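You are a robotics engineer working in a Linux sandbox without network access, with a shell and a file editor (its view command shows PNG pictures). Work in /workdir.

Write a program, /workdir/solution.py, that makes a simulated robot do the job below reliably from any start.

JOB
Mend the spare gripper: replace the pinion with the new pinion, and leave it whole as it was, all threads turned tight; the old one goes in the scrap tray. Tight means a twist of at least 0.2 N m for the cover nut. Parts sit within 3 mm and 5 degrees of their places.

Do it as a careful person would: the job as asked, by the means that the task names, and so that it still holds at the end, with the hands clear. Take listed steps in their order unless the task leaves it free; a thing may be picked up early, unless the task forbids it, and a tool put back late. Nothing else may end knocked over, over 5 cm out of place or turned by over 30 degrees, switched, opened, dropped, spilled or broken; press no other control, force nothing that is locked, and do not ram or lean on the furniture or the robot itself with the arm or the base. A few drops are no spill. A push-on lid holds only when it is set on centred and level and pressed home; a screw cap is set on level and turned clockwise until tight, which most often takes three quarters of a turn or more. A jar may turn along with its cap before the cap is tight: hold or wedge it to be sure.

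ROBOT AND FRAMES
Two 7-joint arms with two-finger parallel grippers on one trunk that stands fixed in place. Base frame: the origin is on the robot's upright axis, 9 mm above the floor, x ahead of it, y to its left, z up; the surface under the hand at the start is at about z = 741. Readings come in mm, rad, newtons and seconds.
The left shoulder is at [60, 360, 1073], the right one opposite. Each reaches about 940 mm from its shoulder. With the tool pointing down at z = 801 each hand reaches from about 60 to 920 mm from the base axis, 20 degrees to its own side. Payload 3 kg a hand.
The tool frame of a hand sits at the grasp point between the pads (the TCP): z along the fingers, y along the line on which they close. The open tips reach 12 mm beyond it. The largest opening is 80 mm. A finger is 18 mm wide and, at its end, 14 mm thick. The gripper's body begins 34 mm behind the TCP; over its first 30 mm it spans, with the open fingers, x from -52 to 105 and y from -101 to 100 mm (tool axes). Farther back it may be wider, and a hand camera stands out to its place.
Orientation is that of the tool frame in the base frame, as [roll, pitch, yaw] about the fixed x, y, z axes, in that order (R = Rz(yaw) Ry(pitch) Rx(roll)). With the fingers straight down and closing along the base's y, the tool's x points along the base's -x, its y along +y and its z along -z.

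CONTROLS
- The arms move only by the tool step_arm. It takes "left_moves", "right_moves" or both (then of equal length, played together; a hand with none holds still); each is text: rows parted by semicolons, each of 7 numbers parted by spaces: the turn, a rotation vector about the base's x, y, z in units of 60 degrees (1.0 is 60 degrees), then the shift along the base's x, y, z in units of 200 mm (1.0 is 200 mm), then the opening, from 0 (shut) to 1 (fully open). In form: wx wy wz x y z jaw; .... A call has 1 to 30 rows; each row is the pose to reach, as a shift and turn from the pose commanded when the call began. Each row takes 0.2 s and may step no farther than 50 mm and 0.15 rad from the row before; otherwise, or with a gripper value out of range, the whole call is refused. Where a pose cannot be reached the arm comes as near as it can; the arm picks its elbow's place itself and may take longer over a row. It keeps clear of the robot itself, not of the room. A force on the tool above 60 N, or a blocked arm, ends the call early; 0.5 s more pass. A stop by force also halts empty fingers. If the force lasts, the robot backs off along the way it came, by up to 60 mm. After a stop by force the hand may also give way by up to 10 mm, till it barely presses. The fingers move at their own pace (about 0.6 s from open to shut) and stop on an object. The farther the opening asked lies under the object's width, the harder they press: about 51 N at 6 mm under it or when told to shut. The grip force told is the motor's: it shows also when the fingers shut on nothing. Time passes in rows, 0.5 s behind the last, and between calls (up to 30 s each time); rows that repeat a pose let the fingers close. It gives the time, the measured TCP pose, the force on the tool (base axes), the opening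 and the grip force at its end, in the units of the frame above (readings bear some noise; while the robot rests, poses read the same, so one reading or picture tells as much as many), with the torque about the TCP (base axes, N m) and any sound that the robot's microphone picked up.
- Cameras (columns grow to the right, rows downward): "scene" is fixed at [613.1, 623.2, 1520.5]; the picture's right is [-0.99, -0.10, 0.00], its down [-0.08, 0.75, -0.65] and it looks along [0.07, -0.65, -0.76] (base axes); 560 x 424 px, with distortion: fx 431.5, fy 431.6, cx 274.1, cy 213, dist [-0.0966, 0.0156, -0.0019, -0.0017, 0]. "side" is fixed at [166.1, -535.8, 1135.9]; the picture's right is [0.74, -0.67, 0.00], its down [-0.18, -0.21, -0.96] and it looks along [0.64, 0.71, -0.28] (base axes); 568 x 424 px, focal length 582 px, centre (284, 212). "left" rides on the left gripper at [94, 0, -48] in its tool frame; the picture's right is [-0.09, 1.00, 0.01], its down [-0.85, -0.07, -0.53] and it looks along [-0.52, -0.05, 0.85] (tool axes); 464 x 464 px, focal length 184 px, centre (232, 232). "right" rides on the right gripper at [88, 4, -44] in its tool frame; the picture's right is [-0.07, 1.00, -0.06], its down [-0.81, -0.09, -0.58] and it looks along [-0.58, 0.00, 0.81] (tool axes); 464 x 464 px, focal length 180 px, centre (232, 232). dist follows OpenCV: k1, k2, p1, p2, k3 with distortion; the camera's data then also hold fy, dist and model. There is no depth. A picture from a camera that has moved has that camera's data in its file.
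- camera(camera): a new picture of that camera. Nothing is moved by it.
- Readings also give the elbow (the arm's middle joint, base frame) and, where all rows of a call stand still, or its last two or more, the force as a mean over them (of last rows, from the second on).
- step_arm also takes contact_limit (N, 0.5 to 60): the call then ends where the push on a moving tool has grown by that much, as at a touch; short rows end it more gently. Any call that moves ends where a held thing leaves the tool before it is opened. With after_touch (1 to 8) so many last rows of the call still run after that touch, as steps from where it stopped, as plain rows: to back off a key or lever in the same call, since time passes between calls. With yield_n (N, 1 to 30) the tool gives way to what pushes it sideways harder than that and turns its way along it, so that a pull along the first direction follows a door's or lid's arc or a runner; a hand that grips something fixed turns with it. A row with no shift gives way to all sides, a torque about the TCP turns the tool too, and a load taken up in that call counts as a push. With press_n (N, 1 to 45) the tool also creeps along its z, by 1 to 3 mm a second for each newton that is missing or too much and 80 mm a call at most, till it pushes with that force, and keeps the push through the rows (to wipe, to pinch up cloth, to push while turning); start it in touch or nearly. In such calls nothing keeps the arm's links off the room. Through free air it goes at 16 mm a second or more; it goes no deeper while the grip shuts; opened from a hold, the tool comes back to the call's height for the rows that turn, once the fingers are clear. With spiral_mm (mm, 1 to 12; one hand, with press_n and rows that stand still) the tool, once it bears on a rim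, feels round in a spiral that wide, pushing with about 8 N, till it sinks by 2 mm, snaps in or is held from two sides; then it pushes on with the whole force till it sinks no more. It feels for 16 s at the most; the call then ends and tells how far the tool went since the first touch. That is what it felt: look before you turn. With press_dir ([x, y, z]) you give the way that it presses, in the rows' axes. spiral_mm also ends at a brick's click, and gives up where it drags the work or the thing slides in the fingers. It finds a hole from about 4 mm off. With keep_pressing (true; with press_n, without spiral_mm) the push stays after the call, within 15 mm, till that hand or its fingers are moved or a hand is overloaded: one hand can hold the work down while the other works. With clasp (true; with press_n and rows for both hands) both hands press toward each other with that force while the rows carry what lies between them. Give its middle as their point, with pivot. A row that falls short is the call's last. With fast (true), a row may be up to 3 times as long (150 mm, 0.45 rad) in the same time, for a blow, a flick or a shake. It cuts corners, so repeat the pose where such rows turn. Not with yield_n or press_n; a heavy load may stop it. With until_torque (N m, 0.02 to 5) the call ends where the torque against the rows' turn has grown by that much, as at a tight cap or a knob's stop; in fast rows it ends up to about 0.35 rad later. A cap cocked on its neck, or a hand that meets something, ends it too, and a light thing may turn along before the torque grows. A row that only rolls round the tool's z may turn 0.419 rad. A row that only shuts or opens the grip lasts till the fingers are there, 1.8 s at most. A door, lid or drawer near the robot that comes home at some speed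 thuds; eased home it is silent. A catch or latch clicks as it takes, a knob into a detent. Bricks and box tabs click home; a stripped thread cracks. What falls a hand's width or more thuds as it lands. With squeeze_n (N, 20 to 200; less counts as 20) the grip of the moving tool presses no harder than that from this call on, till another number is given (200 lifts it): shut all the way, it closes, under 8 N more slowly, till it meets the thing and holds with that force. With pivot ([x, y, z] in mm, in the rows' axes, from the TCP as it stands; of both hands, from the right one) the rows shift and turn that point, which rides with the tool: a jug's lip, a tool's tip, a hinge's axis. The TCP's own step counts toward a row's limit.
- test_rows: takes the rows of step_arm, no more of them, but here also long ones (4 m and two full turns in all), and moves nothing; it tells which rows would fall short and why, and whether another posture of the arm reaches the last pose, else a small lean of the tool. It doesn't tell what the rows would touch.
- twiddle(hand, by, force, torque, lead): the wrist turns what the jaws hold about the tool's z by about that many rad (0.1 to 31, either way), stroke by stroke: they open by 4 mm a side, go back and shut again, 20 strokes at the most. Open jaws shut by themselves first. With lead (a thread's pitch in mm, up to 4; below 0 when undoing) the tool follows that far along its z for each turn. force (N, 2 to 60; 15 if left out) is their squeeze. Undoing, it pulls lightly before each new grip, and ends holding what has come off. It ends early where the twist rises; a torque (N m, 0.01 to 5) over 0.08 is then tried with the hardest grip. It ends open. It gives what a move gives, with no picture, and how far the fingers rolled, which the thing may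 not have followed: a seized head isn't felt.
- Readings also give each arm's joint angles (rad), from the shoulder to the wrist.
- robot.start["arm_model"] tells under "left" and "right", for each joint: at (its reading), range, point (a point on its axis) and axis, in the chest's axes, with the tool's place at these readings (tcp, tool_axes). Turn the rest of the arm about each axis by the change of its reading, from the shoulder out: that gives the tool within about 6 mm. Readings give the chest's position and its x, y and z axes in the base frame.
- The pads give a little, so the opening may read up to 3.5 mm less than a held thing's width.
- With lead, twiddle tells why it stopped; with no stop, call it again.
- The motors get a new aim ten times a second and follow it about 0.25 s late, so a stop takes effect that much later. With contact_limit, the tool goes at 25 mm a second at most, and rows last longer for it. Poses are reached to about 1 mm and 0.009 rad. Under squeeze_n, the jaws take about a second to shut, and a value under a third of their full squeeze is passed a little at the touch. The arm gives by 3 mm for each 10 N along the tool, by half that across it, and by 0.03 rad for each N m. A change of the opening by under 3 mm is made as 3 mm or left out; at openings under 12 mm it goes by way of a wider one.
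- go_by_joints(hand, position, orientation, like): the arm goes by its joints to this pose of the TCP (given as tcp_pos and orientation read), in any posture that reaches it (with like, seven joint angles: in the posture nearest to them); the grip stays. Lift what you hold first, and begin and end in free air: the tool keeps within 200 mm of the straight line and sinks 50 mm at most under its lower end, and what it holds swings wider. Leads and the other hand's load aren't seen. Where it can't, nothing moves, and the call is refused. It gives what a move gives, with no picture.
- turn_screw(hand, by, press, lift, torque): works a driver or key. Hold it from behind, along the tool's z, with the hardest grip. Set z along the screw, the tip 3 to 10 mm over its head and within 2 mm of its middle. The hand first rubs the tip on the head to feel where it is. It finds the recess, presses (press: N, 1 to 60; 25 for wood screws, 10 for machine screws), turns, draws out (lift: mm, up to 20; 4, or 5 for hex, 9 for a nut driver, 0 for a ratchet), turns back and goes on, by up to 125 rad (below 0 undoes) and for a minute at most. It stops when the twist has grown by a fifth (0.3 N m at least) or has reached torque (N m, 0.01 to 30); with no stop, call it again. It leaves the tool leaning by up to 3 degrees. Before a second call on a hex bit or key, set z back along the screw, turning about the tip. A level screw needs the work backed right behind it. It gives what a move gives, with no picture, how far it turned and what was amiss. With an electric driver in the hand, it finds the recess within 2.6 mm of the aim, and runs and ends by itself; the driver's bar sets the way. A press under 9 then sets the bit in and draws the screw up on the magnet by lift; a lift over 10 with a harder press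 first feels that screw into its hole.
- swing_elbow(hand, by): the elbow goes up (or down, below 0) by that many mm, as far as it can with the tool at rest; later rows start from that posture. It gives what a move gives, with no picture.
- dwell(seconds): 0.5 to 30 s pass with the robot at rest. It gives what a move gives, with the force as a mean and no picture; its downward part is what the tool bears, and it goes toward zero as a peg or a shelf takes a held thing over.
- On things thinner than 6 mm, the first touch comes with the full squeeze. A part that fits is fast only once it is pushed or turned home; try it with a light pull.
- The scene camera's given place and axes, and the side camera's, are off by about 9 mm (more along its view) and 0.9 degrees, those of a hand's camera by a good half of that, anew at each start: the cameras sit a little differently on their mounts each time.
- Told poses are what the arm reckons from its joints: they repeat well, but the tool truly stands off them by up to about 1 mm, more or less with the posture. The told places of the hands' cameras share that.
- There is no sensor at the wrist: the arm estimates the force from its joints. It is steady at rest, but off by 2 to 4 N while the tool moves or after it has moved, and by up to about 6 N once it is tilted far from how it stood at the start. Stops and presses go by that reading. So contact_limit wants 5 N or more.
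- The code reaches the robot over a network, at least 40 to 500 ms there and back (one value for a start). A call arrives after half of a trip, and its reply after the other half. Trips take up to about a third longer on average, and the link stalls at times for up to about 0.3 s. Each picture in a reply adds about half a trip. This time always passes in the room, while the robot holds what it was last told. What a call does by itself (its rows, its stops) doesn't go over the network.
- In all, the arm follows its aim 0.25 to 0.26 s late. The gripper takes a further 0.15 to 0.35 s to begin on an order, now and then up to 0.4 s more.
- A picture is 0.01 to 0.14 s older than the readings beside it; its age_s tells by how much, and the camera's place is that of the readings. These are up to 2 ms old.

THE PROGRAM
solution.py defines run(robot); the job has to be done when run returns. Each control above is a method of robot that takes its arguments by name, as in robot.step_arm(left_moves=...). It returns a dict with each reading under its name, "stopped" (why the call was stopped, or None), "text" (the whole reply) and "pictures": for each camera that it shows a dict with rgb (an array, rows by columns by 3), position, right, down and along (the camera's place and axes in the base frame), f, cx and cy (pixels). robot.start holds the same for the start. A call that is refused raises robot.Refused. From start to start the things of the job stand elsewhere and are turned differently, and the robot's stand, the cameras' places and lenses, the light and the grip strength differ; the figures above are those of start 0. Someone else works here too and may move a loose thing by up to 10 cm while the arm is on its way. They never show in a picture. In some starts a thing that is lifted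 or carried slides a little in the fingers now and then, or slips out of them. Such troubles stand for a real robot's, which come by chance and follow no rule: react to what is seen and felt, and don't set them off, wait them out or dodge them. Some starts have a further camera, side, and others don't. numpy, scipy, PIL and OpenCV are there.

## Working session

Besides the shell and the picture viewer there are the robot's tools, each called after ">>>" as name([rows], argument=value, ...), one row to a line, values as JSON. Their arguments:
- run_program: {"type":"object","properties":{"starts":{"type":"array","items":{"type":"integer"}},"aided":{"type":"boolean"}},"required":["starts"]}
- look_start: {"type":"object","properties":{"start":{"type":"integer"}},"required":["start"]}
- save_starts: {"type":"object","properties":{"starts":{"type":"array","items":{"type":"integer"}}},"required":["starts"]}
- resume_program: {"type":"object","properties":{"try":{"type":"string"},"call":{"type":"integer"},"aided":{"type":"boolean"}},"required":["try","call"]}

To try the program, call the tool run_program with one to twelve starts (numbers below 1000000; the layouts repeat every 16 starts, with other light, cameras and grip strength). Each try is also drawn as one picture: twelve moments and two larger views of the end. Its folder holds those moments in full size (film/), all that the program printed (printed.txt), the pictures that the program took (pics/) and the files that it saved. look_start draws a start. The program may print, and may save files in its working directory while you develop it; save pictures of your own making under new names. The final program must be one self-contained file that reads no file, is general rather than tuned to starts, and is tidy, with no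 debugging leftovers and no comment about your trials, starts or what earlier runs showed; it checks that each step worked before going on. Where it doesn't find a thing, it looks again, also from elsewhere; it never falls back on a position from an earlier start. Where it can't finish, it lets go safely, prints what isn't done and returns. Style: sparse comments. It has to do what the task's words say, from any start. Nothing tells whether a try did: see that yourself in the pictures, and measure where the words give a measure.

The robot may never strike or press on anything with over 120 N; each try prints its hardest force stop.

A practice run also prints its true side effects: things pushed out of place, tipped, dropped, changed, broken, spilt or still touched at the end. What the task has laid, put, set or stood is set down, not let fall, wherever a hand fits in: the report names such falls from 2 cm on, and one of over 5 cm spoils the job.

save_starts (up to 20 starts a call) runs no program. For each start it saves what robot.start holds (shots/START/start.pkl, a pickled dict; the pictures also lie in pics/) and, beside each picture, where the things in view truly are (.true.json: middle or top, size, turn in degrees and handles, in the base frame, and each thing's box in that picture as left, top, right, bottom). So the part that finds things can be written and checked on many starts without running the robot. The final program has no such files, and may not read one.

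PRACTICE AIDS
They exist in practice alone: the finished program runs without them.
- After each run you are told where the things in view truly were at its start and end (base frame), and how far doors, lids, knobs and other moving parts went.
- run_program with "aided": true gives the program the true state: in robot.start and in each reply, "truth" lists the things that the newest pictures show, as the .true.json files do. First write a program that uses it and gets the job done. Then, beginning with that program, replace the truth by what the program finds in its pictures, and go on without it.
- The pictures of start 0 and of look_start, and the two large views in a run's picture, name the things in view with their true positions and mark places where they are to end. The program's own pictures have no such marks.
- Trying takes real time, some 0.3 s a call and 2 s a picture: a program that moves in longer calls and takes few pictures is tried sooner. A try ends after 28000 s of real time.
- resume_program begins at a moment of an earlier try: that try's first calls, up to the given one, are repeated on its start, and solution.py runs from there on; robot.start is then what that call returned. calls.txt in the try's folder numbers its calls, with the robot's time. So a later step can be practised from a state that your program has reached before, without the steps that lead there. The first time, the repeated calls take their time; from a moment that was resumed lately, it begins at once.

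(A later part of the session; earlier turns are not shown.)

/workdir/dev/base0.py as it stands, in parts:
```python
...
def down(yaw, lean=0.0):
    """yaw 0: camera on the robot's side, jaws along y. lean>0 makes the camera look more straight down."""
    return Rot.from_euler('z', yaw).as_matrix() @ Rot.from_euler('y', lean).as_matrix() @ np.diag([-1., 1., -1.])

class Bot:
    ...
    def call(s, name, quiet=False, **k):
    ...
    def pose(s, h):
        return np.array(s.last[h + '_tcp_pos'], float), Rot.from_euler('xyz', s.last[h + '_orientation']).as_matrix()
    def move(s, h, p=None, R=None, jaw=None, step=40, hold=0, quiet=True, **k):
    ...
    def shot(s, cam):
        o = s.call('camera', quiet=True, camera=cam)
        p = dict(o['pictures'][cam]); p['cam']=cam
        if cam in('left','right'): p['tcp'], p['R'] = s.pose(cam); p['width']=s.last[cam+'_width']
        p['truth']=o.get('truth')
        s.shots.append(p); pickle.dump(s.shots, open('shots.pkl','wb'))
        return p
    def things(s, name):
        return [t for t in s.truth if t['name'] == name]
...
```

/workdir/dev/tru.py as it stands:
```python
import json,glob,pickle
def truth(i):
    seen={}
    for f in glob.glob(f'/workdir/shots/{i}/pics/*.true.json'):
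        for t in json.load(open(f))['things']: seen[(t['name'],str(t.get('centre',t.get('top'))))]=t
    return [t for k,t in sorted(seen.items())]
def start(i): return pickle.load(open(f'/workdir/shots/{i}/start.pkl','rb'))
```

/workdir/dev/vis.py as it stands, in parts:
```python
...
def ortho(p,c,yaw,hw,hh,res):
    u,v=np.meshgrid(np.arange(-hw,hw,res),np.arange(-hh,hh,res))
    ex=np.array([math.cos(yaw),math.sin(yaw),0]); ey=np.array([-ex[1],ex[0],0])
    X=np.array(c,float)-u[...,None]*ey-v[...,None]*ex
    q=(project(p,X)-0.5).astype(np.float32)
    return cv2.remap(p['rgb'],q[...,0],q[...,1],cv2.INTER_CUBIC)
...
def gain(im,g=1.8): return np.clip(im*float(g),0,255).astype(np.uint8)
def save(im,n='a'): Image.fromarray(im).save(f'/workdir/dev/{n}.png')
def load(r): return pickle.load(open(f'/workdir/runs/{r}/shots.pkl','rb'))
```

>>> resume_program(try="runs/009_start0", call=137, aided=true)

```text
start 0: the program ran to its end; ended at 451 s after 14 calls; force stops 0; side effects: the hand isn't clear of gr cover; picture: runs/011_start0/film.png
truly, at the start (base frame, mm): new pinion middle [771.0, -201.0, 753.0], turned 56.0 degrees; gear cover middle [704.0, 82.0, 814.0], turned -97.0 degrees; cover nut middle [710.0, 135.0, 818.0], turned 62.0 degrees; cover nut middle [697.0, 29.0, 817.0], turned -97.0 degrees; scrap tray inside top [765.0, 286.0, 745.0], turned -100.0 degrees; scrap tray middle [765.0, 286.0, 755.0], turned -100.0 degrees; gripper leaflet middle [955.0, 64.0, 869.0], turned -98.0 degrees
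truly, at the end (base frame, mm): new pinion middle [704.0, 82.0, 801.0], turned 53.0 degrees; gear cover middle [705.0, 83.0, 827.0], turned -92.0 degrees; cover nut middle [562.0, 196.0, 750.0], turned 75.0 degrees; cover nut middle [561.0, -60.0, 750.0], turned -146.0 degrees; pinion middle [764.0, 287.0, 757.0], turned -97.0 degrees; scrap tray inside top [765.0, 286.0, 745.0], turned -100.0 degrees; scrap tray middle [765.0, 286.0, 755.0], turned -100.0 degrees; gripper leaflet middle [955.0, 64.0, 869.0], turned -98.0 degrees
0, 'lead': 1.5, 'torque': 0.5} []
    | t: 441.9 | tcp_pos: [709.6, 134.3, 838.6] | orientation: [-3.14, 0.003, 3.016] | force: [0.2, -0.3, 0.6] | mean force: [0.23, -0.28, 0.58] | torque: [0.14, 0.0, -0.29] | width: 0.0 | finger_force: 34.4 | fingers rolled: 0.0 | strokes: 0 | stopped: the jaws are shut, and hold nothing
   T [('cover nut', [562.0, 196.0, 750.0], 75.0, 0, [741.0, 759.0]), ('cover nut', [561.0, -60.0, 750.0], -146.0, 0, [741.0, 759.0])]
## 7 twiddle {'hand': 'left', 'by': 1.5, 'force': 20, 'lead': 1.5, 'torque': 0.7} []
    | t: 444.2 | tcp_pos: [709.6, 134.3, 838.6] | orientation: [-3.14, 0.003, 3.016] | force: [0.3, -0.2, 0.6] | mean force: [0.23, -0.28, 0.58] | torque: [0.13, 0.01, -0.29] | width: 0.0 | finger_force: 34.8 | fingers rolled: 0.0 | strokes: 0 | stopped: the jaws are shut, and hold nothing
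   T [('cover nut', [562.0, 196.0, 750.0], 75.0, 0, [741.0, 759.0]), ('cover nut', [561.0, -60.0, 750.0], -146.0, 0, [741.0, 759.0])]
## 9 twiddle {'hand': 'left', 'by': 1.5, 'force': 20, 'lead': 1.5, 'torque': 1.0} []
    | t: 446.6 | tcp_pos: [709.6, 134.3, 838.6] | orientation: [-3.14, 0.003, 3.016] | force: [0.2, -0.3, 0.6] | mean force: [0.25, -0.26, 0.57] | torque: [0.14, 0.01, -0.29] | width: 0.0 | finger_force: 34.5 | fingers rolled: 0.0 | strokes: 0 | stopped: the jaws are shut, and hold nothing
   T [('cover nut', [562.0, 196.0, 750.0], 75.0, 0, [741.0, 759.0]), ('cover nut', [561.0, -60.0, 750.0], -146.0, 0, [741.0, 759.0])]
## 11 twiddle {'hand': 'left', 'by': 1.5, 'force': 20, 'lead': 1.5, 'torque': 1.5} []
    | t: 448.8 | tcp_pos: [709.6, 134.3, 838.6] | orientation: [-3.14, 0.003, 3.016] | force: [0.2, -0.3, 0.6] | mean force: [0.28, -0.29, 0.56] | torque: [0.13, 0.01, -0.29] | width: 0.0 | finger_force: 35.2 | fingers rolled: 0.0 | strokes: 0 | stopped: the jaws are shut, and hold nothing
   T [('cover nut', [562.0, 196.0, 750.0], 75.0, 0, [741.0, 759.0]), ('cover nut', [561.0, -60.0, 750.0], -146.0, 0, [741.0, 759.0])]
## 13 twiddle {'hand': 'left', 'by': 1.5, 'force': 20, 'lead': 1.5, 'torque': 2.5} []
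    | t: 451.2 | tcp_pos: [709.6, 134.3, 838.6] | orientation: [-3.14, 0.003, 3.016] | force: [0.3, -0.3, 0.6] | mean force: [0.26, -0.29, 0.57] | torque: [0.14, 0.01, -0.29] | width: 0.0 | finger_force: 35.0 | fingers rolled: 0.0 | strokes: 0 | stopped: the jaws are shut, and hold nothing
   T [('cover nut', [562.0, 196.0, 750.0], 75.0, 0, [741.0, 759.0]), ('cover nut', [561.0, -60.0, 750.0], -146.0, 0, [741.0, 759.0])]
```

```bash
cd /workdir; cat dev/base0.py > solution.py; cat >> solution.py <<'E'
def run(robot):
    b = Bot(robot)
    h='left'; b.skip='right_'
    yaw=math.radians(-7); n=np.array([709.8,134.5,818.])
    b.move(h,n+[0,0,60],down(yaw),jaw=45); b.move(h,n+[0,0,8]); b.move(h,n+[0,0,8])
    def rep(o,tag):
        b.shot(h); t=[t for t in b.truth if 'nut' in t['name'] and t['centre'][1]>100][0]
        print(tag,o['stopped'],'rolled',o.get('fingers rolled'),o.get('strokes'),'yaw',o['left_orientation'][2],'tq',o['left_torque'][2],'t',o['t'],'nut',t['yaw'],t['centre'],[ (k,v) for k,v in o.items() if 'sound' in k or 'heard' in k])
    o=b.move(h,jaw=0); rep(o,'shut')
    y=yaw
    for i in range(3):
        y-=0.2; o=b.move(h,None,down(y)); rep(o,'cw')
    for i in range(2):
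        y+=0.2; o=b.move(h,None,down(y)); rep(o,'ccw')
    for tq in [0.2,0.3,0.4,0.5,0.7,1.0,1.5,2.5]:
        o=b.call('twiddle', quiet=True, hand=h, by=5 if tq<0.25 else 1.5, force=20, lead=1.5, torque=tq); rep(o,tq)
    print(o['text'][-300:])
E
```

```text
(no output)
```

>>> run_program(starts=[0], aided=true)

```text
start 0: the program ran to its end; ended at 143 s after 31 calls; force stops 0; side effects: the hand isn't clear of gr cover; picture: runs/012_start0/film.png
truly, at the start (base frame, mm): new pinion middle [771.0, -201.0, 753.0], turned 56.0 degrees; gear cover middle [704.0, 82.0, 814.0], turned -97.0 degrees; cover nut middle [710.0, 135.0, 818.0], turned 62.0 degrees; cover nut middle [697.0, 29.0, 817.0], turned -97.0 degrees; scrap tray inside top [765.0, 286.0, 745.0], turned -100.0 degrees; scrap tray middle [765.0, 286.0, 755.0], turned -100.0 degrees; gripper leaflet middle [955.0, 64.0, 869.0], turned -98.0 degrees
truly, at the end (base frame, mm): new pinion middle [771.0, -201.0, 753.0], turned 56.0 degrees; gear cover middle [704.0, 82.0, 814.0], turned -97.0 degrees; cover nut middle [710.0, 135.0, 817.0], turned -116.0 degrees; cover nut middle [697.0, 29.0, 817.0], turned -97.0 degrees; scrap tray inside top [765.0, 286.0, 745.0], turned -100.0 degrees; scrap tray middle [765.0, 286.0, 755.0], turned -100.0 degrees; gripper leaflet middle [955.0, 64.0, 869.0], turned -98.0 degrees
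shut None rolled None None yaw 3.021 tq -0.22 t 6.7 nut 62.0 [710.0, 135.0, 818.0] []
cw None rolled None None yaw 2.819 tq -0.29 t 7.9 nut 51.0 [710.0, 135.0, 818.0] []
cw None rolled None None yaw 2.621 tq -0.16 t 9.1 nut 40.0 [710.0, 135.0, 818.0] []
cw None rolled None None yaw 2.417 tq -0.08 t 10.3 nut 28.0 [710.0, 135.0, 818.0] []
ccw None rolled None None yaw 2.614 tq -0.18 t 11.5 nut 39.0 [710.0, 135.0, 818.0] []
ccw None rolled None None yaw 2.826 tq -0.19 t 12.8 nut 51.0 [710.0, 135.0, 818.0] []
0.2 the twist at the wrist rose to the torque asked for rolled 2.705 3 yaw 1.002 tq -0.24 t 29.7 nut -107.0 [710.0, 135.0, 817.0] []
0.3 the twist at the wrist rose to the torque asked for rolled 0.035 2 yaw 0.907 tq -0.11 t 42.9 nut -114.0 [710.0, 135.0, 817.0] []
0.4 None rolled 1.501 2 yaw -0.597 tq -0.27 t 52.4 nut -114.0 [710.0, 135.0, 817.0] []
0.5 None rolled 1.501 2 yaw -0.005 tq -0.25 t 76.0 nut -114.0 [710.0, 135.0, 817.0] []
0.7 None rolled 1.501 2 yaw -0.452 tq -0.25 t 90.9 nut -114.0 [710.0, 135.0, 817.0] []
1.0 None rolled 1.501 2 yaw -0.901 tq -0.07 t 105.8 nut -115.0 [710.0, 135.0, 817.0] []
1.5 None rolled 1.501 2 yaw -0.304 tq -0.38 t 128.0 nut -116.0 [710.0, 135.0, 817.0] []
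2.5 None rolled 1.501 2 yaw -0.749 tq -0.21 t 142.6 nut -116.0 [710.0, 135.0, 817.0] []
0.1, -0.21, 0.06]
right_width: 80.1
right_finger_force: 0.2
right_joint angles: [0.304, 0.246, 0.075, 1.869, -0.023, 1.028, 0.389]
right_elbow: [208.1, -307.0, 1359.0]
chest position: [-0.1, 0.1, 1072.9]
chest axes: [[1.0, 0.0, 0.0], [0.0, 1.0, 0.0], [0.0, 0.0, 1.0]]
fingers rolled: 1.501
strokes: 2
```

```bash
cd /workdir; cat dev/base0.py > solution.py; cat >> solution.py <<'E'
def run(robot):
    b = Bot(robot)
    nuts = sorted(b.things('cover nut'), key=lambda t: t['centre'][1]); cov = b.things('gear cover')[0]
    h='right'; b.skip='left_'
    yaw=math.radians(cov['yaw']+90); n=np.array(nuts[0]['centre'])
    b.move(h,n+[0,0,60],down(yaw+1),jaw=45); b.move(h,n+[0,0,8]); b.move(h,n+[0,0,8])
    def rep(o,tag):
        b.shot('side'); t=[t for t in b.truth if 'nut' in t['name'] and abs(t['centre'][1]-n[1])<20]
        t=t[0] if t else dict(yaw=None,centre=None)
        print(tag,o['stopped'],'yaw %.1f'%math.degrees(o[h+'_orientation'][2]),'tq',o[h+'_torque'],o[h+'_force'],o[h+'_finger_force'],'nut',t['yaw'],t['centre'],[ (k,v) for k,v in o.items() if 'sound' in k or 'heard' in k])
    o=b.move(h,jaw=0); rep(o,'shut')
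    y=yaw+1
    for d in [0.03,0.05,0.1,0.3]:
        y+=d; o=b.move(h,None,down(y),hold=2); rep(o,'ccw')
    for i in range(16):
        y-=0.1 if i<12 else 0.3; o=b.move(h,None,down(y),hold=2); rep(o,'cw')
    for d in [0.05,0.1,0.1,0.2,0.3,0.3]:
        y+=d; o=b.move(h,None,down(y),hold=2); rep(o,'ccw')
E
sed -i "s/b.shot('side'); t=/b.shot(h); t=/" solution.py
```

```text
(no output)
```

>>> run_program(starts=[0,11], aided=true)

```text
start 0: the program ran to its end; ended at 46 s after 57 calls; force stops 0; side effects: gr nut1 is still touched; gr nut1 was turned back after it was tightened; picture: runs/013_start0/film.png
truly, at the start (base frame, mm): new pinion middle [771.0, -201.0, 753.0], turned 56.0 degrees; gear cover middle [704.0, 82.0, 814.0], turned -97.0 degrees; cover nut middle [710.0, 135.0, 818.0], turned 62.0 degrees; cover nut middle [697.0, 29.0, 817.0], turned -97.0 degrees; scrap tray inside top [765.0, 286.0, 745.0], turned -100.0 degrees; scrap tray middle [765.0, 286.0, 755.0], turned -100.0 degrees; gripper leaflet middle [955.0, 64.0, 869.0], turned -98.0 degrees
truly, at the end (base frame, mm): new pinion middle [771.0, -201.0, 753.0], turned 56.0 degrees; gear cover middle [704.0, 82.0, 814.0], turned -97.0 degrees; cover nut middle [710.0, 135.0, 818.0], turned 62.0 degrees; cover nut middle [697.0, 29.0, 817.0], turned -77.0 degrees; scrap tray inside top [765.0, 286.0, 745.0], turned -100.0 degrees; gripper leaflet middle [955.0, 64.0, 869.0], turned -98.0 degrees; scrap tray middle [765.0, 286.0, 755.0], turned -100.0 degrees
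29.0, 817.0] []
ccw None yaw -125.2 tq [0.06, 0.04, 0.03] [3.9, 1.1, -0.9] 50.8 nut -92.0 [697.0, 29.0, 817.0] []
ccw None yaw -119.3 tq [-0.08, 0.1, -0.02] [2.0, 1.0, -0.7] 50.8 nut -86.0 [697.0, 29.0, 817.0] []
ccw None yaw -102.1 tq [-0.14, 0.24, 0.15] [2.2, 1.0, -0.7] 51.0 nut -69.0 [697.0, 29.0, 817.0] []
cw None yaw -107.7 tq [0.08, 0.11, -0.03] [1.8, 1.3, -0.6] 51.1 nut -74.0 [697.0, 29.0, 817.0] []
cw None yaw -113.6 tq [0.04, 0.24, 0.11] [1.5, 0.6, -0.4] 50.8 nut -80.0 [697.0, 29.0, 817.0] []
cw None yaw -119.3 tq [-0.06, -0.08, 0.11] [-0.1, 1.4, -0.1] 50.6 nut -86.0 [697.0, 29.0, 817.0] []
cw None yaw -125.1 tq [0.25, 0.09, 0.01] [-0.1, -0.5, -0.9] 51.4 nut -92.0 [697.0, 29.0, 817.0] []
cw None yaw -131.0 tq [0.22, 0.14, 0.01] [1.3, 1.3, 0.0] 51.0 nut -98.0 [697.0, 29.0, 817.0] []
cw None yaw -136.7 tq [0.17, 0.1, 0.04] [-0.9, -0.1, 0.3] 51.2 nut -103.0 [697.0, 29.0, 817.0] []
cw None yaw -142.0 tq [0.01, -0.09, 0.46] [1.6, -0.6, -0.8] 50.9 nut -108.0 [697.0, 29.0, 817.0] []
cw None yaw -147.7 tq [0.04, -0.36, 0.09] [1.8, -1.0, -0.7] 51.3 nut -113.0 [697.0, 29.0, 817.0] []
cw None yaw -154.3 tq [-0.29, -0.33, -0.14] [1.9, -0.4, -0.8] 50.5 nut -113.0 [697.0, 29.0, 817.0] []
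cw None yaw -159.0 tq [0.07, -0.18, 0.18] [2.2, -1.5, -1.7] 50.7 nut -115.0 [697.0, 29.0, 817.0] []
cw None yaw -165.2 tq [0.16, -0.09, 0.47] [1.4, -3.2, -1.2] 51.0 nut -119.0 [697.0, 29.0, 817.0] []
cw None yaw -170.8 tq [0.21, -0.05, 0.73] [2.6, -2.0, -0.7] 51.4 nut -124.0 [697.0, 29.0, 817.0] []
cw None yaw 171.9 tq [0.22, -0.13, 0.51] [1.9, -2.6, -0.3] 50.6 nut -132.0 [697.0, 29.0, 817.0] []
cw None yaw 154.3 tq [0.2, -0.27, 0.25] [-0.8, -3.3, -1.6] 51.0 nut -132.0 [697.0, 29.0, 817.0] []
cw None yaw 137.6 tq [-0.2, -0.04, 0.44] [0.3, -1.7, -1.1] 50.7 nut -132.0 [697.0, 29.0, 817.0] []
cw None yaw 120.7 tq [-0.08, 0.17, 0.57] [-3.7, -0.8, 0.9] 51.4 nut -132.0 [697.0, 29.0, 817.0] []
ccw None yaw 121.7 tq [0.07, 0.08, -0.24] [-2.1, 1.8, -0.5] 50.7 nut -132.0 [697.0, 29.0, 817.0] []
ccw None yaw 128.5 tq [-0.03, 0.06, -0.45] [-3.4, 0.3, 0.6] 51.3 nut -128.0 [697.0, 29.0, 817.0] []
ccw None yaw 134.8 tq [-0.3, 0.01, -0.52] [-4.5, 0.0, 1.0] 50.6 nut -122.0 [697.0, 29.0, 817.0] []
ccw None yaw 146.5 tq [0.39, -0.4, -0.18] [-5.6, -0.5, -1.1] 51.1 nut -111.0 [697.0, 29.0, 817.0] []
ccw None yaw 163.4 tq [-0.12, -0.1, -0.03] [-6.6, -2.1, 0.1] 50.8 nut -94.0 [697.0, 29.0, 817.0] []
ccw None yaw -179.5 tq [-0.13, -0.07, -0.04] [-5.6, -1.2, 0.1] 51.0 nut -77.0 [697.0, 29.0, 817.0] []

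start 11: the program ran to its end; ended at 46 s after 57 calls; force stops 0; side effects: gr nut1 is still touched; gr nut1 was turned back after it was tightened; picture: runs/013_start11/film.png
truly, at the start (base frame, mm): new pinion middle [583.0, -98.0, 771.0], turned 105.0 degrees; gear cover middle [637.0, 15.0, 829.0], turned -91.0 degrees; cover nut middle [637.0, 66.0, 832.0], turned -91.0 degrees; cover nut middle [636.0, -36.0, 832.0], turned -91.0 degrees; scrap tray inside top [659.0, 293.0, 764.0], turned -113.0 degrees; scrap tray middle [659.0, 293.0, 773.0], turned -113.0 degrees; gripper leaflet middle [870.0, 80.0, 899.0], turned -89.0 degrees
truly, at the end (base frame, mm): new pinion middle [583.0, -98.0, 771.0], turned 105.0 degrees; gear cover middle [637.0, 15.0, 829.0], turned -91.0 degrees; cover nut middle [637.0, 66.0, 832.0], turned -91.0 degrees; cover nut middle [636.0, -36.0, 832.0], turned -71.0 degrees; scrap tray inside top [659.0, 293.0, 764.0], turned -113.0 degrees; gripper leaflet middle [870.0, 80.0, 899.0], turned -89.0 degrees; scrap tray middle [659.0, 293.0, 773.0], turned -113.0 degrees
2.0] []
ccw None yaw -119.1 tq [-0.06, -0.03, 0.01] [0.5, -0.4, 0.4] 53.7 nut -86.0 [636.0, -36.0, 832.0] []
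ccw None yaw -113.3 tq [0.06, 0.12, 0.02] [1.9, 0.4, 0.6] 54.6 nut -81.0 [636.0, -36.0, 832.0] []
ccw None yaw -96.4 tq [-0.08, 0.28, 0.01] [1.2, -0.1, 0.1] 54.0 nut -64.0 [636.0, -36.0, 832.0] []
cw None yaw -101.6 tq [-0.23, 0.16, -0.03] [-0.4, 1.4, 0.0] 54.2 nut -69.0 [636.0, -36.0, 832.0] []
cw None yaw -107.9 tq [0.1, 0.15, 0.23] [-0.2, -1.2, -0.3] 53.9 nut -75.0 [636.0, -36.0, 832.0] []
cw None yaw -113.5 tq [0.18, 0.17, 0.12] [-0.9, 0.2, -0.2] 53.6 nut -81.0 [636.0, -36.0, 832.0] []
cw None yaw -118.7 tq [-0.03, -0.52, 0.16] [-1.8, 1.0, 0.0] 53.6 nut -86.0 [636.0, -36.0, 832.0] []
cw None yaw -125.0 tq [0.15, 0.06, 0.22] [-1.6, 0.0, 1.2] 53.9 nut -92.0 [636.0, -36.0, 832.0] []
cw None yaw -130.3 tq [-0.04, 0.06, 0.28] [0.2, 1.5, 0.4] 53.6 nut -98.0 [636.0, -36.0, 832.0] []
cw None yaw -136.4 tq [-0.15, -0.24, 0.28] [-0.1, -0.5, 1.4] 54.2 nut -104.0 [636.0, -36.0, 832.0] []
cw None yaw -141.7 tq [0.29, 0.42, 0.47] [0.6, 0.6, 0.9] 54.4 nut -109.0 [636.0, -36.0, 832.0] []
cw None yaw -147.7 tq [-0.12, 0.16, 0.48] [-0.7, -1.0, 1.4] 53.8 nut -113.0 [636.0, -36.0, 832.0] []
cw None yaw -153.9 tq [0.37, 0.26, 0.19] [-0.4, -0.4, 1.1] 53.7 nut -113.0 [636.0, -36.0, 832.0] []
cw None yaw -158.8 tq [0.31, 0.18, 0.52] [0.5, -1.0, -0.1] 53.8 nut -115.0 [636.0, -36.0, 832.0] []
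cw None yaw -164.7 tq [0.25, -0.04, 0.7] [-0.3, -0.8, -0.5] 54.3 nut -119.0 [636.0, -36.0, 832.0] []
cw None yaw 178.2 tq [0.09, 0.05, 0.74] [1.6, 1.1, -0.4] 53.6 nut -131.0 [636.0, -36.0, 832.0] []
cw None yaw 159.7 tq [0.21, 0.04, 0.46] [-0.4, 1.7, -0.2] 54.1 nut -132.0 [636.0, -36.0, 832.0] []
cw None yaw 144.3 tq [-0.04, 0.16, 0.69] [1.0, 1.2, 0.4] 53.9 nut -132.0 [636.0, -36.0, 832.0] []
cw None yaw 125.6 tq [-0.19, 0.05, -0.02] [-0.5, -0.5, 1.8] 53.8 nut -132.0 [636.0, -36.0, 832.0] []
ccw None yaw 127.6 tq [0.59, -0.45, -0.57] [0.1, -0.4, 0.5] 53.9 nut -131.0 [636.0, -36.0, 832.0] []
ccw None yaw 135.2 tq [-0.21, 0.39, -0.56] [-0.1, -0.4, 1.3] 53.9 nut -123.0 [636.0, -36.0, 832.0] []
ccw None yaw 140.7 tq [0.6, -0.27, -0.15] [-1.2, 1.5, -0.5] 54.0 nut -118.0 [636.0, -36.0, 832.0] []
ccw None yaw 152.6 tq [-0.53, 0.18, -0.24] [0.8, 2.0, 1.2] 54.4 nut -106.0 [636.0, -36.0, 832.0] []
ccw None yaw 169.2 tq [-0.43, 0.11, -0.25] [-1.4, -0.9, 2.2] 54.3 nut -89.0 [636.0, -36.0, 832.0] []
ccw None yaw -173.3 tq [0.08, 0.1, 0.0] [0.3, -0.1, 0.3] 54.1 nut -71.0 [636.0, -36.0, 832.0] []
```

```bash
cd /workdir/dev; python3 -c "
from tru import *
from PIL import Image
M=Image.new('RGB',(8*250,4*250))
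for i in range(32): M.paste(Image.fromarray(start(i)['pictures']['right' if i<16 else 'left']['rgb']).resize((250,250),Image.LANCZOS),((i%8)*250,(i//8)*250))
M.save('a.png')
import numpy as np
from scipy.spatial.transform import Rotation as Rot
A=[]
for i in range(32):
  s=start(i)
  for h in ['left','right']:
    p=s['pictures'][h]; R=Rot.from_euler('xyz',s[h+'_orientation']).as_matrix()
    A.append(list(R.T@(p['position']-s[h+'_tcp_pos']))+list(R.T@p['along'])+[p['f'],p['cx'],p['cy'],'dist' in p,*p['rgb'].shape[:2]])
np.set_printoptions(suppress=True,precision=2,linewidth=200)
print(np.min(A,0)); print(np.max(A,0))
print(set((c,p.get('model'),p['rgb'].shape) for i in range(32) for c,p in start(i)['pictures'].items()))
print(set(t.get('tilt') for i in range(32) for t in truth(i)))
"
```

```text
[ 83.1   -5.61 -49.7   -0.63  -0.07   0.78 176.5  232.   232.     0.   464.   464.  ]
[ 95.3    6.46 -42.23  -0.49   0.07   0.87 223.6  232.   232.     0.   464.   464.  ]
{('right', None, (464, 464, 3)), ('scene', 'radial', (424, 560, 3)), ('side', None, (424, 568, 3)), ('left', None, (464, 464, 3))}
{0, None}
```

View /workdir/dev/a.png

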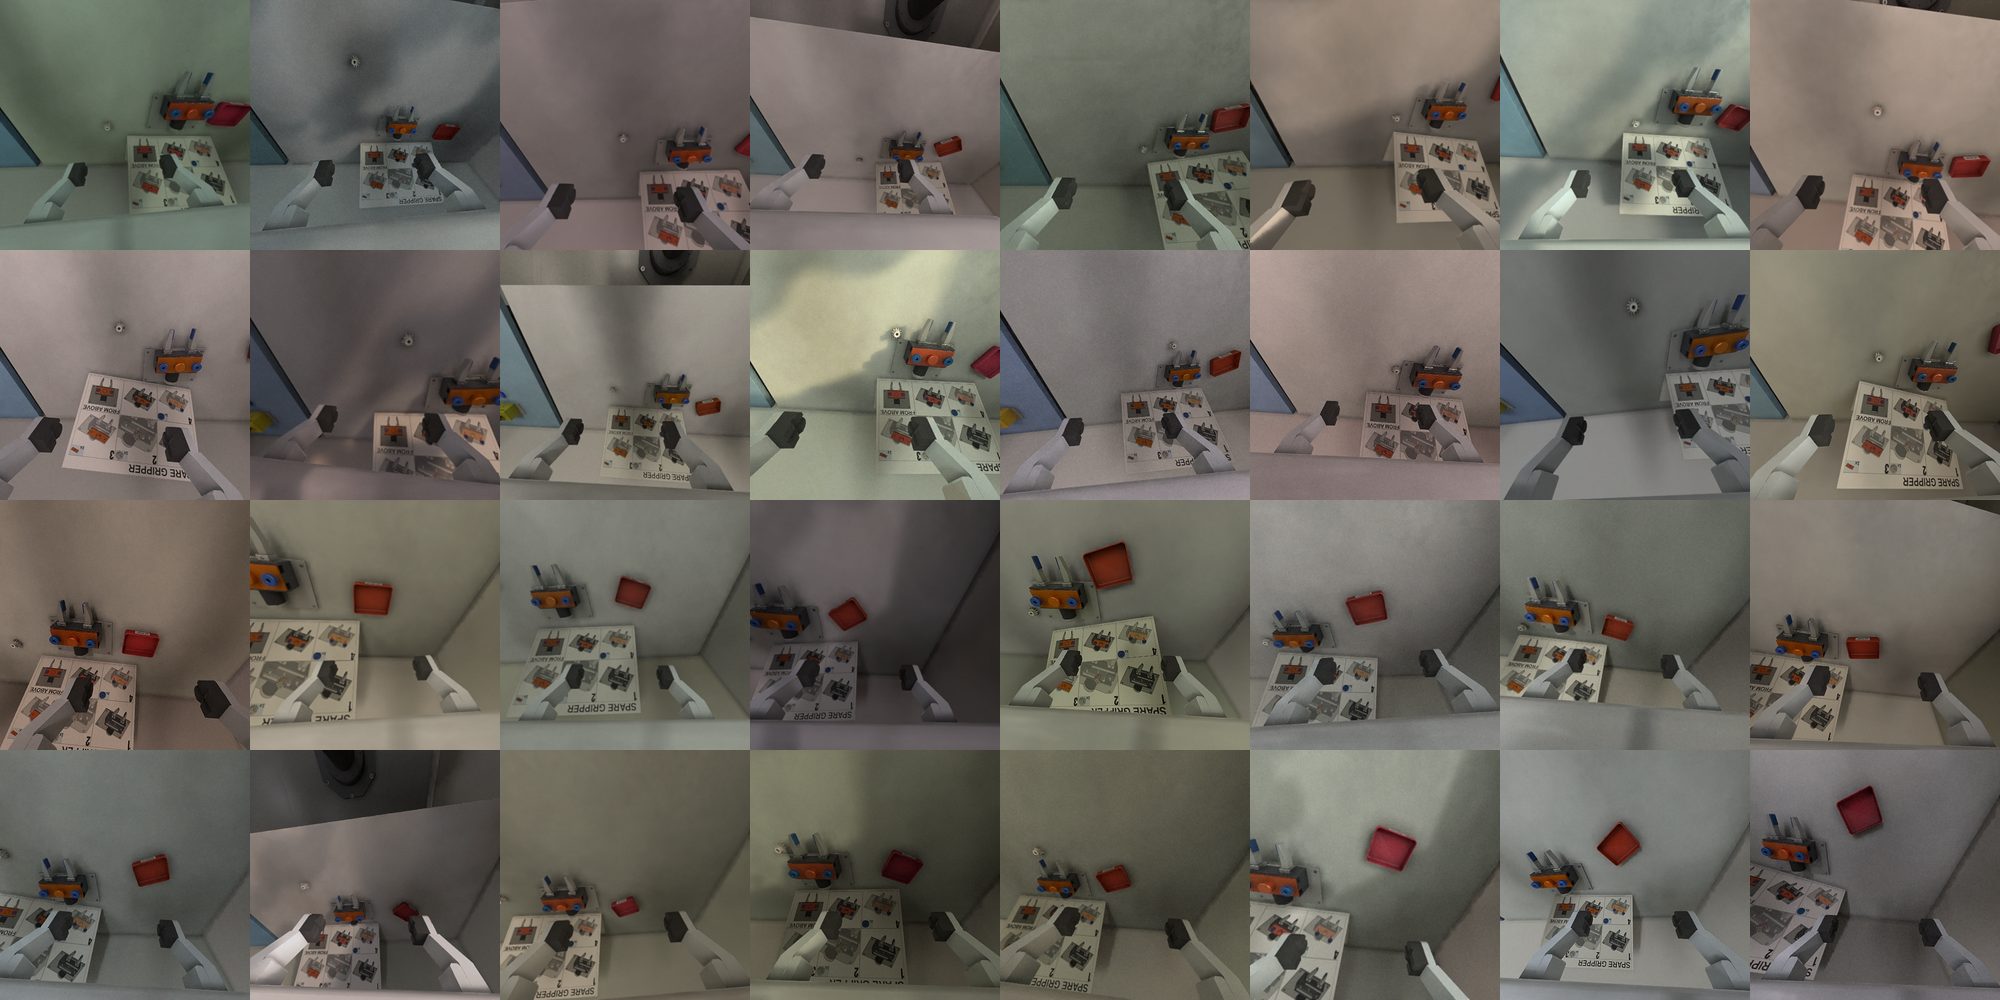

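```bash
cd /workdir; cat dev/base0.py > solution.py; cat >> solution.py <<'E'
SH={'left':np.array([60,360,1073.]),'right':np.array([60,-360,1073.])}
def slack(h,p,R):
    d=p-207*R[:,2]-SH[h]; a=d@R[:,2]; rho=np.linalg.norm(d-a*R[:,2])
    return 719-math.hypot(rho-88,a)
def run(robot):
    b = Bot(robot)
    cov = b.things('gear cover')[0]; c=np.array(cov['centre']); pin=np.array(b.things('new pinion')[0]['centre'])
    park={'left':[380,400,1040],'right':[380,-400,1040]}
    b.move('left',park['left'],down(0))
    for h in ['right','left']:
        b.skip='left_' if h=='right' else 'right_'
        u=c-SH[h]; u[2]=0; u/=np.linalg.norm(u); y0=math.atan2(u[1],u[0])*0.5
        for yaw,lean,roll,ox,oz in [(0,0,0,40,130),(-1.4,0,0,30,75),(-0.5,0,0.35,30,80),(0,0,0,70,50),(0,0,0,0,45),(0,-0.35,0,30,80),(0.5,0,-0.35,30,80),(1.4,0,0,30,75)]:
            R=Rot.from_euler('xyz',[roll,lean,yaw+y0]).as_matrix()@np.diag([-1.,1,-1])
            p=c-R@[ox,0,oz]
            while slack(h,p,R)<15: p-=3*u
            o=b.move(h,p,R); b.shot(h)
            print(h,np.round(b.pose(h)[0]-p,1),o['stopped'],[l for l in o['text'].split('\n') if 'reach' in l])
        b.move(h,c-u*80+[0,0,120],down(0))
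        if h=='right':
            u=pin-SH[h]; u[2]=0; u/=np.linalg.norm(u); R=down(math.atan2(u[1],u[0])*0.5)
            b.move(h,pin-R@[10,0,160],R); b.shot(h)
            b.move(h,pin-R@[10,0,90],R,jaw=30); b.shot(h)
            for z in [40,40,30,30,20,20]:
                p=pin+[0,0,z]; p0=b.pose(h)[0]; b.move(h,p,R); print('  fine',z,np.round(b.pose(h)[0]-p,1))
                if z==40: b.shot(h)
            b.move(h,pin+[0,0,160])
        b.move(h,park[h],down(0)); b.shot(h)
E
```

```text
(no output)
```

>>> run_program(starts=[0,1,3,5,6,9,10,11], aided=true)

```text
start 0: the program ran to its end; ended at 59 s after 52 calls; force stops 0; side effects: none; picture: runs/014_start0/film.png
truly, at the start (base frame, mm): new pinion middle [771.0, -201.0, 753.0], turned 56.0 degrees; gear cover middle [704.0, 82.0, 814.0], turned -97.0 degrees; cover nut middle [710.0, 135.0, 818.0], turned 62.0 degrees; cover nut middle [697.0, 29.0, 817.0], turned -97.0 degrees; scrap tray inside top [765.0, 286.0, 745.0], turned -100.0 degrees; scrap tray middle [765.0, 286.0, 755.0], turned -100.0 degrees; gripper leaflet middle [955.0, 64.0, 869.0], turned -98.0 degrees
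truly, at the end (base frame, mm): new pinion middle [771.0, -201.0, 753.0], turned 56.0 degrees; gear cover middle [704.0, 82.0, 814.0], turned -97.0 degrees; cover nut middle [710.0, 135.0, 818.0], turned 62.0 degrees; cover nut middle [697.0, 29.0, 817.0], turned -97.0 degrees; scrap tray inside top [765.0, 286.0, 745.0], turned -100.0 degrees
right [0.5 0.1 0.9] None []
right [-0.8  0.2 -1. ] None []
right [0.  0.1 0.7] None []
right [ 0.  -1.2 -0.8] None []
right [ 0.3 -0.5 -0.7] None []
right [-0.2  1.2  1.3] None []
right [-0.2 -0.2 -0.1] None []
right [ 0.4 -0.1 -0.2] None []
  fine 40 [-0.5  0.4  0.4]
  fine 40 [ 0.7 -0.7 -0.3]
  fine 30 [-0.7  0.1  0.1]
  fine 30 [0.3 0.6 0. ]
  fine 20 [ 0.2 -0.4  0.2]
  fine 20 [ 0.1 -0.1 -0.3]
left [-0.1  1.3 -0.3] None []
left [ 0.3 -0.2 -0.7] None []
left [-0.4 -0.8  1. ] None []
left [-0.3 -0.5 -0.1] None []
left [ 0.   1.  -0.5] None []
left [0.2 0.4 0.4] None []
left [ 0.5 -0.6 -0.4] None []
left [-0.3  0.6 -0.2] None []

start 1: the program ran to its end; ended at 76 s after 52 calls; force stops 0; side effects: none; picture: runs/014_start1/film.png
truly, at the start (base frame, mm): new pinion middle [379.0, -340.0, 757.0], turned 132.0 degrees; gear cover middle [645.0, -155.0, 814.0], turned -96.0 degrees; cover nut middle [650.0, -105.0, 818.0], turned -179.0 degrees; cover nut middle [640.0, -205.0, 817.0], turned -96.0 degrees; scrap tray inside top [732.0, 120.0, 750.0], turned -97.0 degrees
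truly, at the end (base frame, mm): new pinion middle [379.0, -340.0, 757.0], turned 132.0 degrees; gear cover middle [645.0, -155.0, 814.0], turned -96.0 degrees; cover nut middle [650.0, -105.0, 818.0], turned -179.0 degrees; cover nut middle [640.0, -205.0, 817.0], turned -96.0 degrees; scrap tray inside top [732.0, 120.0, 750.0], turned -97.0 degrees
right [-0.3 -0.1 -0.7] None []
right [ 0.6 -0.   1. ] None []
right [-0.6 -0.2 -0.1] None []
right [ 0.5 -0.2 -0.2] None []
right [-0.1 -0.2  0.3] None []
right [-0.   0.5 -0.6] None []
right [ 0.1 -1.1  0.4] None []
right [-0.3  0.5  0.1] None []
  fine 40 [ 0.6  1.  -0.1]
  fine 40 [-0.4 -0.6 -0.1]
  fine 30 [-0.3 -0.3 -0.8]
  fine 30 [-0.2  0.3  0.4]
  fine 20 [ 0.2 -0.5  0.5]
  fine 20 [0.4 0.5 0.1]
left [ 0.1  0.5 -0.1] None []
left [-0.  -0.1  0.7] None []
left [-0.6 -0.3 -0.2] None []
left [ 0.1 -0.8 -0.3] None []
left [-0.4  1.   0. ] None []
left [ 0.7  0.1 -0.1] None []
left [-1.1 -1.  -0.2] None []
left [1.  0.9 0.5] None []

start 3: the program ran to its end; ended at 63 s after 52 calls; force stops 0; side effects: none; picture: runs/014_start3/film.png
truly, at the start (base frame, mm): new pinion middle [842.0, -313.0, 765.0], turned 180.0 degrees; gear cover middle [697.0, -84.0, 828.0], turned -90.0 degrees; cover nut middle [697.0, -29.0, 833.0], turned 106.0 degrees; cover nut middle [696.0, -139.0, 831.0], turned -90.0 degrees; scrap tray inside top [680.0, 144.0, 757.0], turned -54.0 degrees; scrap tray middle [680.0, 144.0, 766.0], turned -54.0 degrees
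truly, at the end (base frame, mm): new pinion middle [822.0, -232.0, 765.0], turned -180.0 degrees; gear cover middle [697.0, -84.0, 828.0], turned -90.0 degrees; cover nut middle [697.0, -29.0, 833.0], turned 106.0 degrees; cover nut middle [696.0, -139.0, 831.0], turned -90.0 degrees; scrap tray inside top [680.0, 144.0, 757.0], turned -54.0 degrees
right [ 0.  -0.4 -0.1] None []
right [0.  0.2 0.6] None []
right [-0.2  0.1  0.1] None []
right [ 0.1 -0.1 -0.9] None []
right [-0.3 -0.2  0.9] None []
right [ 0.6  0.2 -0.1] None []
right [0.  0.2 0.7] None []
right [-0.1 -0.5 -0.8] None []
  fine 40 [ 0.3 -0.1  0.6]
  fine 40 [0.  0.1 0.2]
  fine 30 [-0.2  0.1 -0.9]
  fine 30 [0.  0.  0.4]
  fine 20 [ 0.3 -0.2  0.3]
  fine 20 [ 0.1 -0.2 -0.1]
left [0.4 0.  0.8] None []
left [-0.   0.1 -0.7] None []
left [-0.6  0.5  0.2] None []
left [ 0.2 -0.9  0.1] None []
left [0.1 0.9 0.1] None []
left [ 0.8 -0.7  0.5] None []
left [-0.8 -0.1 -0.6] None []
left [0.2 0.2 0.6] None []

start 5: the program ran to its end; ended at 63 s after 52 calls; force stops 0; side effects: none; picture: runs/014_start5/film.png
truly, at the start (base frame, mm): new pinion middle [723.0, -248.0, 759.0], turned 107.0 degrees; gear cover middle [687.0, -81.0, 814.0], turned -97.0 degrees; cover nut middle [692.0, -33.0, 818.0], turned -179.0 degrees; cover nut middle [681.0, -130.0, 818.0], turned -83.0 degrees; scrap tray inside top [617.0, 168.0, 752.0], turned -82.0 degrees; scrap tray middle [617.0, 168.0, 761.0], turned -82.0 degrees
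truly, at the end (base frame, mm): new pinion middle [723.0, -248.0, 759.0], turned 107.0 degrees; gear cover middle [687.0, -81.0, 814.0], turned -97.0 degrees; cover nut middle [692.0, -33.0, 818.0], turned -179.0 degrees; cover nut middle [681.0, -130.0, 818.0], turned -83.0 degrees; scrap tray inside top [617.0, 168.0, 752.0], turned -82.0 degrees; scrap tray middle [617.0, 168.0, 761.0], turned -82.0 degrees
right [-0.2  0.6  0.3] None []
right [ 0.3 -0.7 -0.5] None []
right [-0.3  0.9  0.8] None []
right [-0.4 -0.8 -0.5] None []
right [1. 1. 0.] None []
right [ 0.1 -0.8  0.3] None []
right [-0.9  0.3 -0.2] None []
right [-0.  -0.3  0.3] None []
  fine 40 [-0.4  0.  -0.3]
  fine 40 [-0.3  0.   0.2]
  fine 30 [ 1.4 -0.1  0.8]
  fine 30 [-0.8  0.  -0.3]
  fine 20 [-0.3  0.2  0.2]
  fine 20 [ 0.4 -0.4 -0.2]
left [-0.1 -0.5 -0.6] None []
left [0.2 1.  0.4] None []
left [-0.1  0.1  0.3] None []
left [-0.1 -0.5  0. ] None []
left [0.5 0.3 0.8] None []
left [-0.2  0.8 -1.4] None []
left [-0.8 -1.7  1.2] None []
left [0.  0.5 0.1] None []

start 6: the program ran to its end; ended at 57 s after 52 calls; force stops 0; side effects: none; picture: runs/014_start6/film.png
truly, at the start (base frame, mm): new pinion middle [775.0, -233.0, 763.0], turned 4.0 degrees; gear cover middle [672.0, -35.0, 824.0], turned -94.0 degrees; cover nut middle [676.0, 18.0, 829.0], turned -60.0 degrees; cover nut middle [668.0, -89.0, 829.0], turned 119.0 degrees; scrap tray inside top [748.0, 178.0, 755.0], turned -107.0 degrees; scrap tray middle [748.0, 178.0, 765.0], turned -107.0 degrees; gripper leaflet middle [942.0, -88.0, 882.0], turned -95.0 degrees
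truly, at the end (base frame, mm): new pinion middle [775.0, -233.0, 763.0], turned 4.0 degrees; gear cover middle [672.0, -35.0, 824.0], turned -94.0 degrees; cover nut middle [676.0, 18.0, 829.0], turned -60.0 degrees; cover nut middle [668.0, -89.0, 829.0], turned 119.0 degrees; scrap tray inside top [748.0, 178.0, 755.0], turned -107.0 degrees
right [-0.1  0.8  0.7] None []
right [-0.1 -0.2 -0.6] None []
right [0.  0.4 0.4] None []
right [-0.2 -0.8 -0.3] None []
right [0.6 0.9 0.1] None []
right [-0.2 -0.6 -0.3] None []
right [ 0.1 -0.6  0.1] None []
right [-0.2  0.8 -0.1] None []
  fine 40 [0.1 0.9 0.3]
  fine 40 [ 0.7 -0.6  0.2]
  fine 30 [-0.4  0.8  0. ]
  fine 30 [ 0.1 -0.7 -0.6]
  fine 20 [-0.4 -0.3  0.5]
  fine 20 [ 0.4  0.6 -0.5]
left [-0.1  0.3  0.3] None []
left [0.5 0.5 0.3] None []
left [-0.4 -0.5 -0.4] None []
left [-0.1  0.  -0.8] None []
left [-0.1  0.   0.5] None []
left [-0.   0.6  0.1] None []
left [-0.  -0.1  0.3] None []
left [0.3 0.1 0.6] None []

start 9: the program ran to its end; ended at 70 s after 52 calls; force stops 0; side effects: none; picture: runs/014_start9/film.png
truly, at the start (base frame, mm): new pinion middle [657.0, -96.0, 768.0], turned 23.0 degrees; gear cover middle [801.0, 112.0, 830.0], turned -83.0 degrees; cover nut middle [795.0, 166.0, 833.0], turned -83.0 degrees; cover nut middle [807.0, 59.0, 833.0], turned -83.0 degrees; scrap tray inside top [825.0, 404.0, 760.0], turned -128.0 degrees
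truly, at the end (base frame, mm): new pinion middle [588.0, -36.0, 768.0], turned 22.0 degrees; gear cover middle [801.0, 112.0, 830.0], turned -83.0 degrees; cover nut middle [795.0, 166.0, 833.0], turned -83.0 degrees; cover nut middle [807.0, 59.0, 833.0], turned -83.0 degrees; scrap tray inside top [825.0, 404.0, 760.0], turned -128.0 degrees
right [ 0.2 -0.1  1.4] None []
right [-0.1 -0.3 -0.3] None []
right [ 0.2 -0.1 -0.2] None []
right [ 0.4 -0.1  0.3] None []
right [-0.9  0.3 -0.5] None []
right [ 0.5 -0.9 -0.2] None []
right [-0.7  0.9 -0.2] None []
right [0.8 0.7 0.1] None []
  fine 40 [-0.6 -0.1  0.6]
  fine 40 [0.1 0.6 0.4]
  fine 30 [ 0.6  0.1 -0.8]
  fine 30 [-0.5 -0.7  0.4]
  fine 20 [ 0.5 -0.1  0.2]
  fine 20 [-0.1  0.6 -1. ]
left [-0.1 -0.4  0.2] None []
left [ 0.8  0.9 -0.4] None []
left [-0.1 -0.2  0.6] None []
left [-0.2 -0.8 -0.1] None []
left [-0.4  0.8 -0.2] None []
left [-0.2 -0.5 -0.3] None []
left [ 0.  -0.7  0.7] None []
left [ 0.4  1.1 -0.5] None []

start 10: the program ran to its end; ended at 71 s after 52 calls; force stops 0; side effects: none; picture: runs/014_start10/film.png
truly, at the start (base frame, mm): new pinion middle [754.0, -375.0, 767.0], turned 178.0 degrees; gear cover middle [753.0, -95.0, 828.0], turned -92.0 degrees; cover nut middle [754.0, -41.0, 832.0], turned -92.0 degrees; cover nut middle [751.0, -149.0, 832.0], turned -92.0 degrees; scrap tray inside top [859.0, 134.0, 759.0], turned -69.0 degrees; scrap tray middle [859.0, 134.0, 769.0], turned -69.0 degrees
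truly, at the end (base frame, mm): new pinion middle [754.0, -375.0, 767.0], turned 178.0 degrees; gear cover middle [753.0, -95.0, 828.0], turned -92.0 degrees; cover nut middle [754.0, -41.0, 832.0], turned -92.0 degrees; cover nut middle [751.0, -149.0, 832.0], turned -92.0 degrees; scrap tray inside top [859.0, 134.0, 759.0], turned -69.0 degrees
right [-0.5 -1.   0.5] None []
right [ 0.3  1.3 -0.8] None []
right [-0.1 -0.3  1.3] None []
right [ 0.1 -1.  -0.8] None []
right [-0.5  0.5 -0.3] None []
right [ 0.4  0.4 -0.1] None []
right [-0.3  0.8  0.7] None []
right [0.5 0.7 0. ] None []
  fine 40 [0.3 0.7 0. ]
  fine 40 [-0.6 -0.1 -0.4]
  fine 30 [ 0.2 -0.4 -0.4]
  fine 30 [ 0.2 -0.3  0.8]
  fine 20 [0.3 0.6 0.1]
  fine 20 [-0.6 -0.2  0.1]
left [-0.1  0.4  0.4] None []
left [ 0.6 -0.1 -0.1] None []
left [-0.6  0.4 -0.2] None []
left [ 0.1 -1.1  0.2] None []
left [0.2 1.3 0.3] None []
left [-0.4 -0.1  0.2] None []
left [-0.3 -0.8 -0.1] None []
left [ 0.4  0.6 -0.8] None []

start 11: the program ran to its end; ended at 61 s after 52 calls; force stops 0; side effects: none; picture: runs/014_start11/film.png
truly, at the start (base frame, mm): new pinion middle [583.0, -98.0, 771.0], turned 105.0 degrees; gear cover middle [637.0, 15.0, 829.0], turned -91.0 degrees; cover nut middle [637.0, 66.0, 832.0], turned -91.0 degrees; cover nut middle [636.0, -36.0, 832.0], turned -91.0 degrees; scrap tray inside top [659.0, 293.0, 764.0], turned -113.0 degrees; scrap tray middle [659.0, 293.0, 773.0], turned -113.0 degrees; gripper leaflet middle [870.0, 80.0, 899.0], turned -89.0 degrees
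truly, at the end (base frame, mm): new pinion middle [583.0, -98.0, 771.0], turned 105.0 degrees; gear cover middle [637.0, 15.0, 829.0], turned -91.0 degrees; cover nut middle [637.0, 66.0, 832.0], turned -91.0 degrees; cover nut middle [636.0, -36.0, 832.0], turned -91.0 degrees; scrap tray inside top [659.0, 293.0, 764.0], turned -113.0 degrees; scrap tray middle [659.0, 293.0, 773.0], turned -113.0 degrees
right [ 0.1 -0.7  0.1] None []
right [-1.   0.7 -0.2] None []
right [0.9 0.7 0.7] None []
right [ 0.2 -1.1  0.3] None []
right [-0.3  1.7 -0.2] None []
right [ 0.4 -0.4 -0.2] None []
right [-0.1 -0.1 -0.3] None []
right [-0.1  0.  -0.1] None []
  fine 40 [-0.5 -0.5  0.4]
  fine 40 [-0.2 -0.2  0.4]
  fine 30 [0.5 0.2 0.4]
  fine 30 [ 0.2  0.1 -0.5]
  fine 20 [-0.3 -0.6 -0.1]
  fine 20 [0.3 0.2 0. ]
left [-0.9  0.4  1.3] None []
left [ 0.3 -0.3 -1. ] None []
left [ 0.9  0.6 -0. ] None []
left [-0.8 -1.3  0.5] None []
left [-0.1  1.4 -0.4] None []
left [0.9 0.4 0.6] None []
left [-0.1 -1.1 -0.5] None []
left [-0.9 -0.1 -0.1] None []
```

```bash
ls /workdir/runs
```

```text
003_start0
004_start0
005_start0
006_start0
007_start0
008_start0
009_start0
010_start0
011_start0
012_start0
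013_start0
013_start11
014_start0
014_start1
014_start10
014_start11
014_start3
014_start5
014_start6
014_start9
```

```bash
cd /workdir/dev; python3 -c "
from vis import *
rows=[]
for r,ks in [(3,(3,4)),(6,(1,4)),(11,(3,7)),(9,(16,17))]:
    S=load('014_start%d'%r); row=[]
    for k in ks:
        p=S[k]; t=[t for t in p['truth'] if t['name']=='gear cover'][0]
        s=t['size'][0]/140
        row.append(gain(ortho(p,t['centre'][:2]+[t['foot_top_z'][0]+4],math.radians(t['yaw']+90),95,42,.21),1.3))
    rows.append(np.hstack(row))
save(np.vstack(rows))
"
```

```text
(no output)
```

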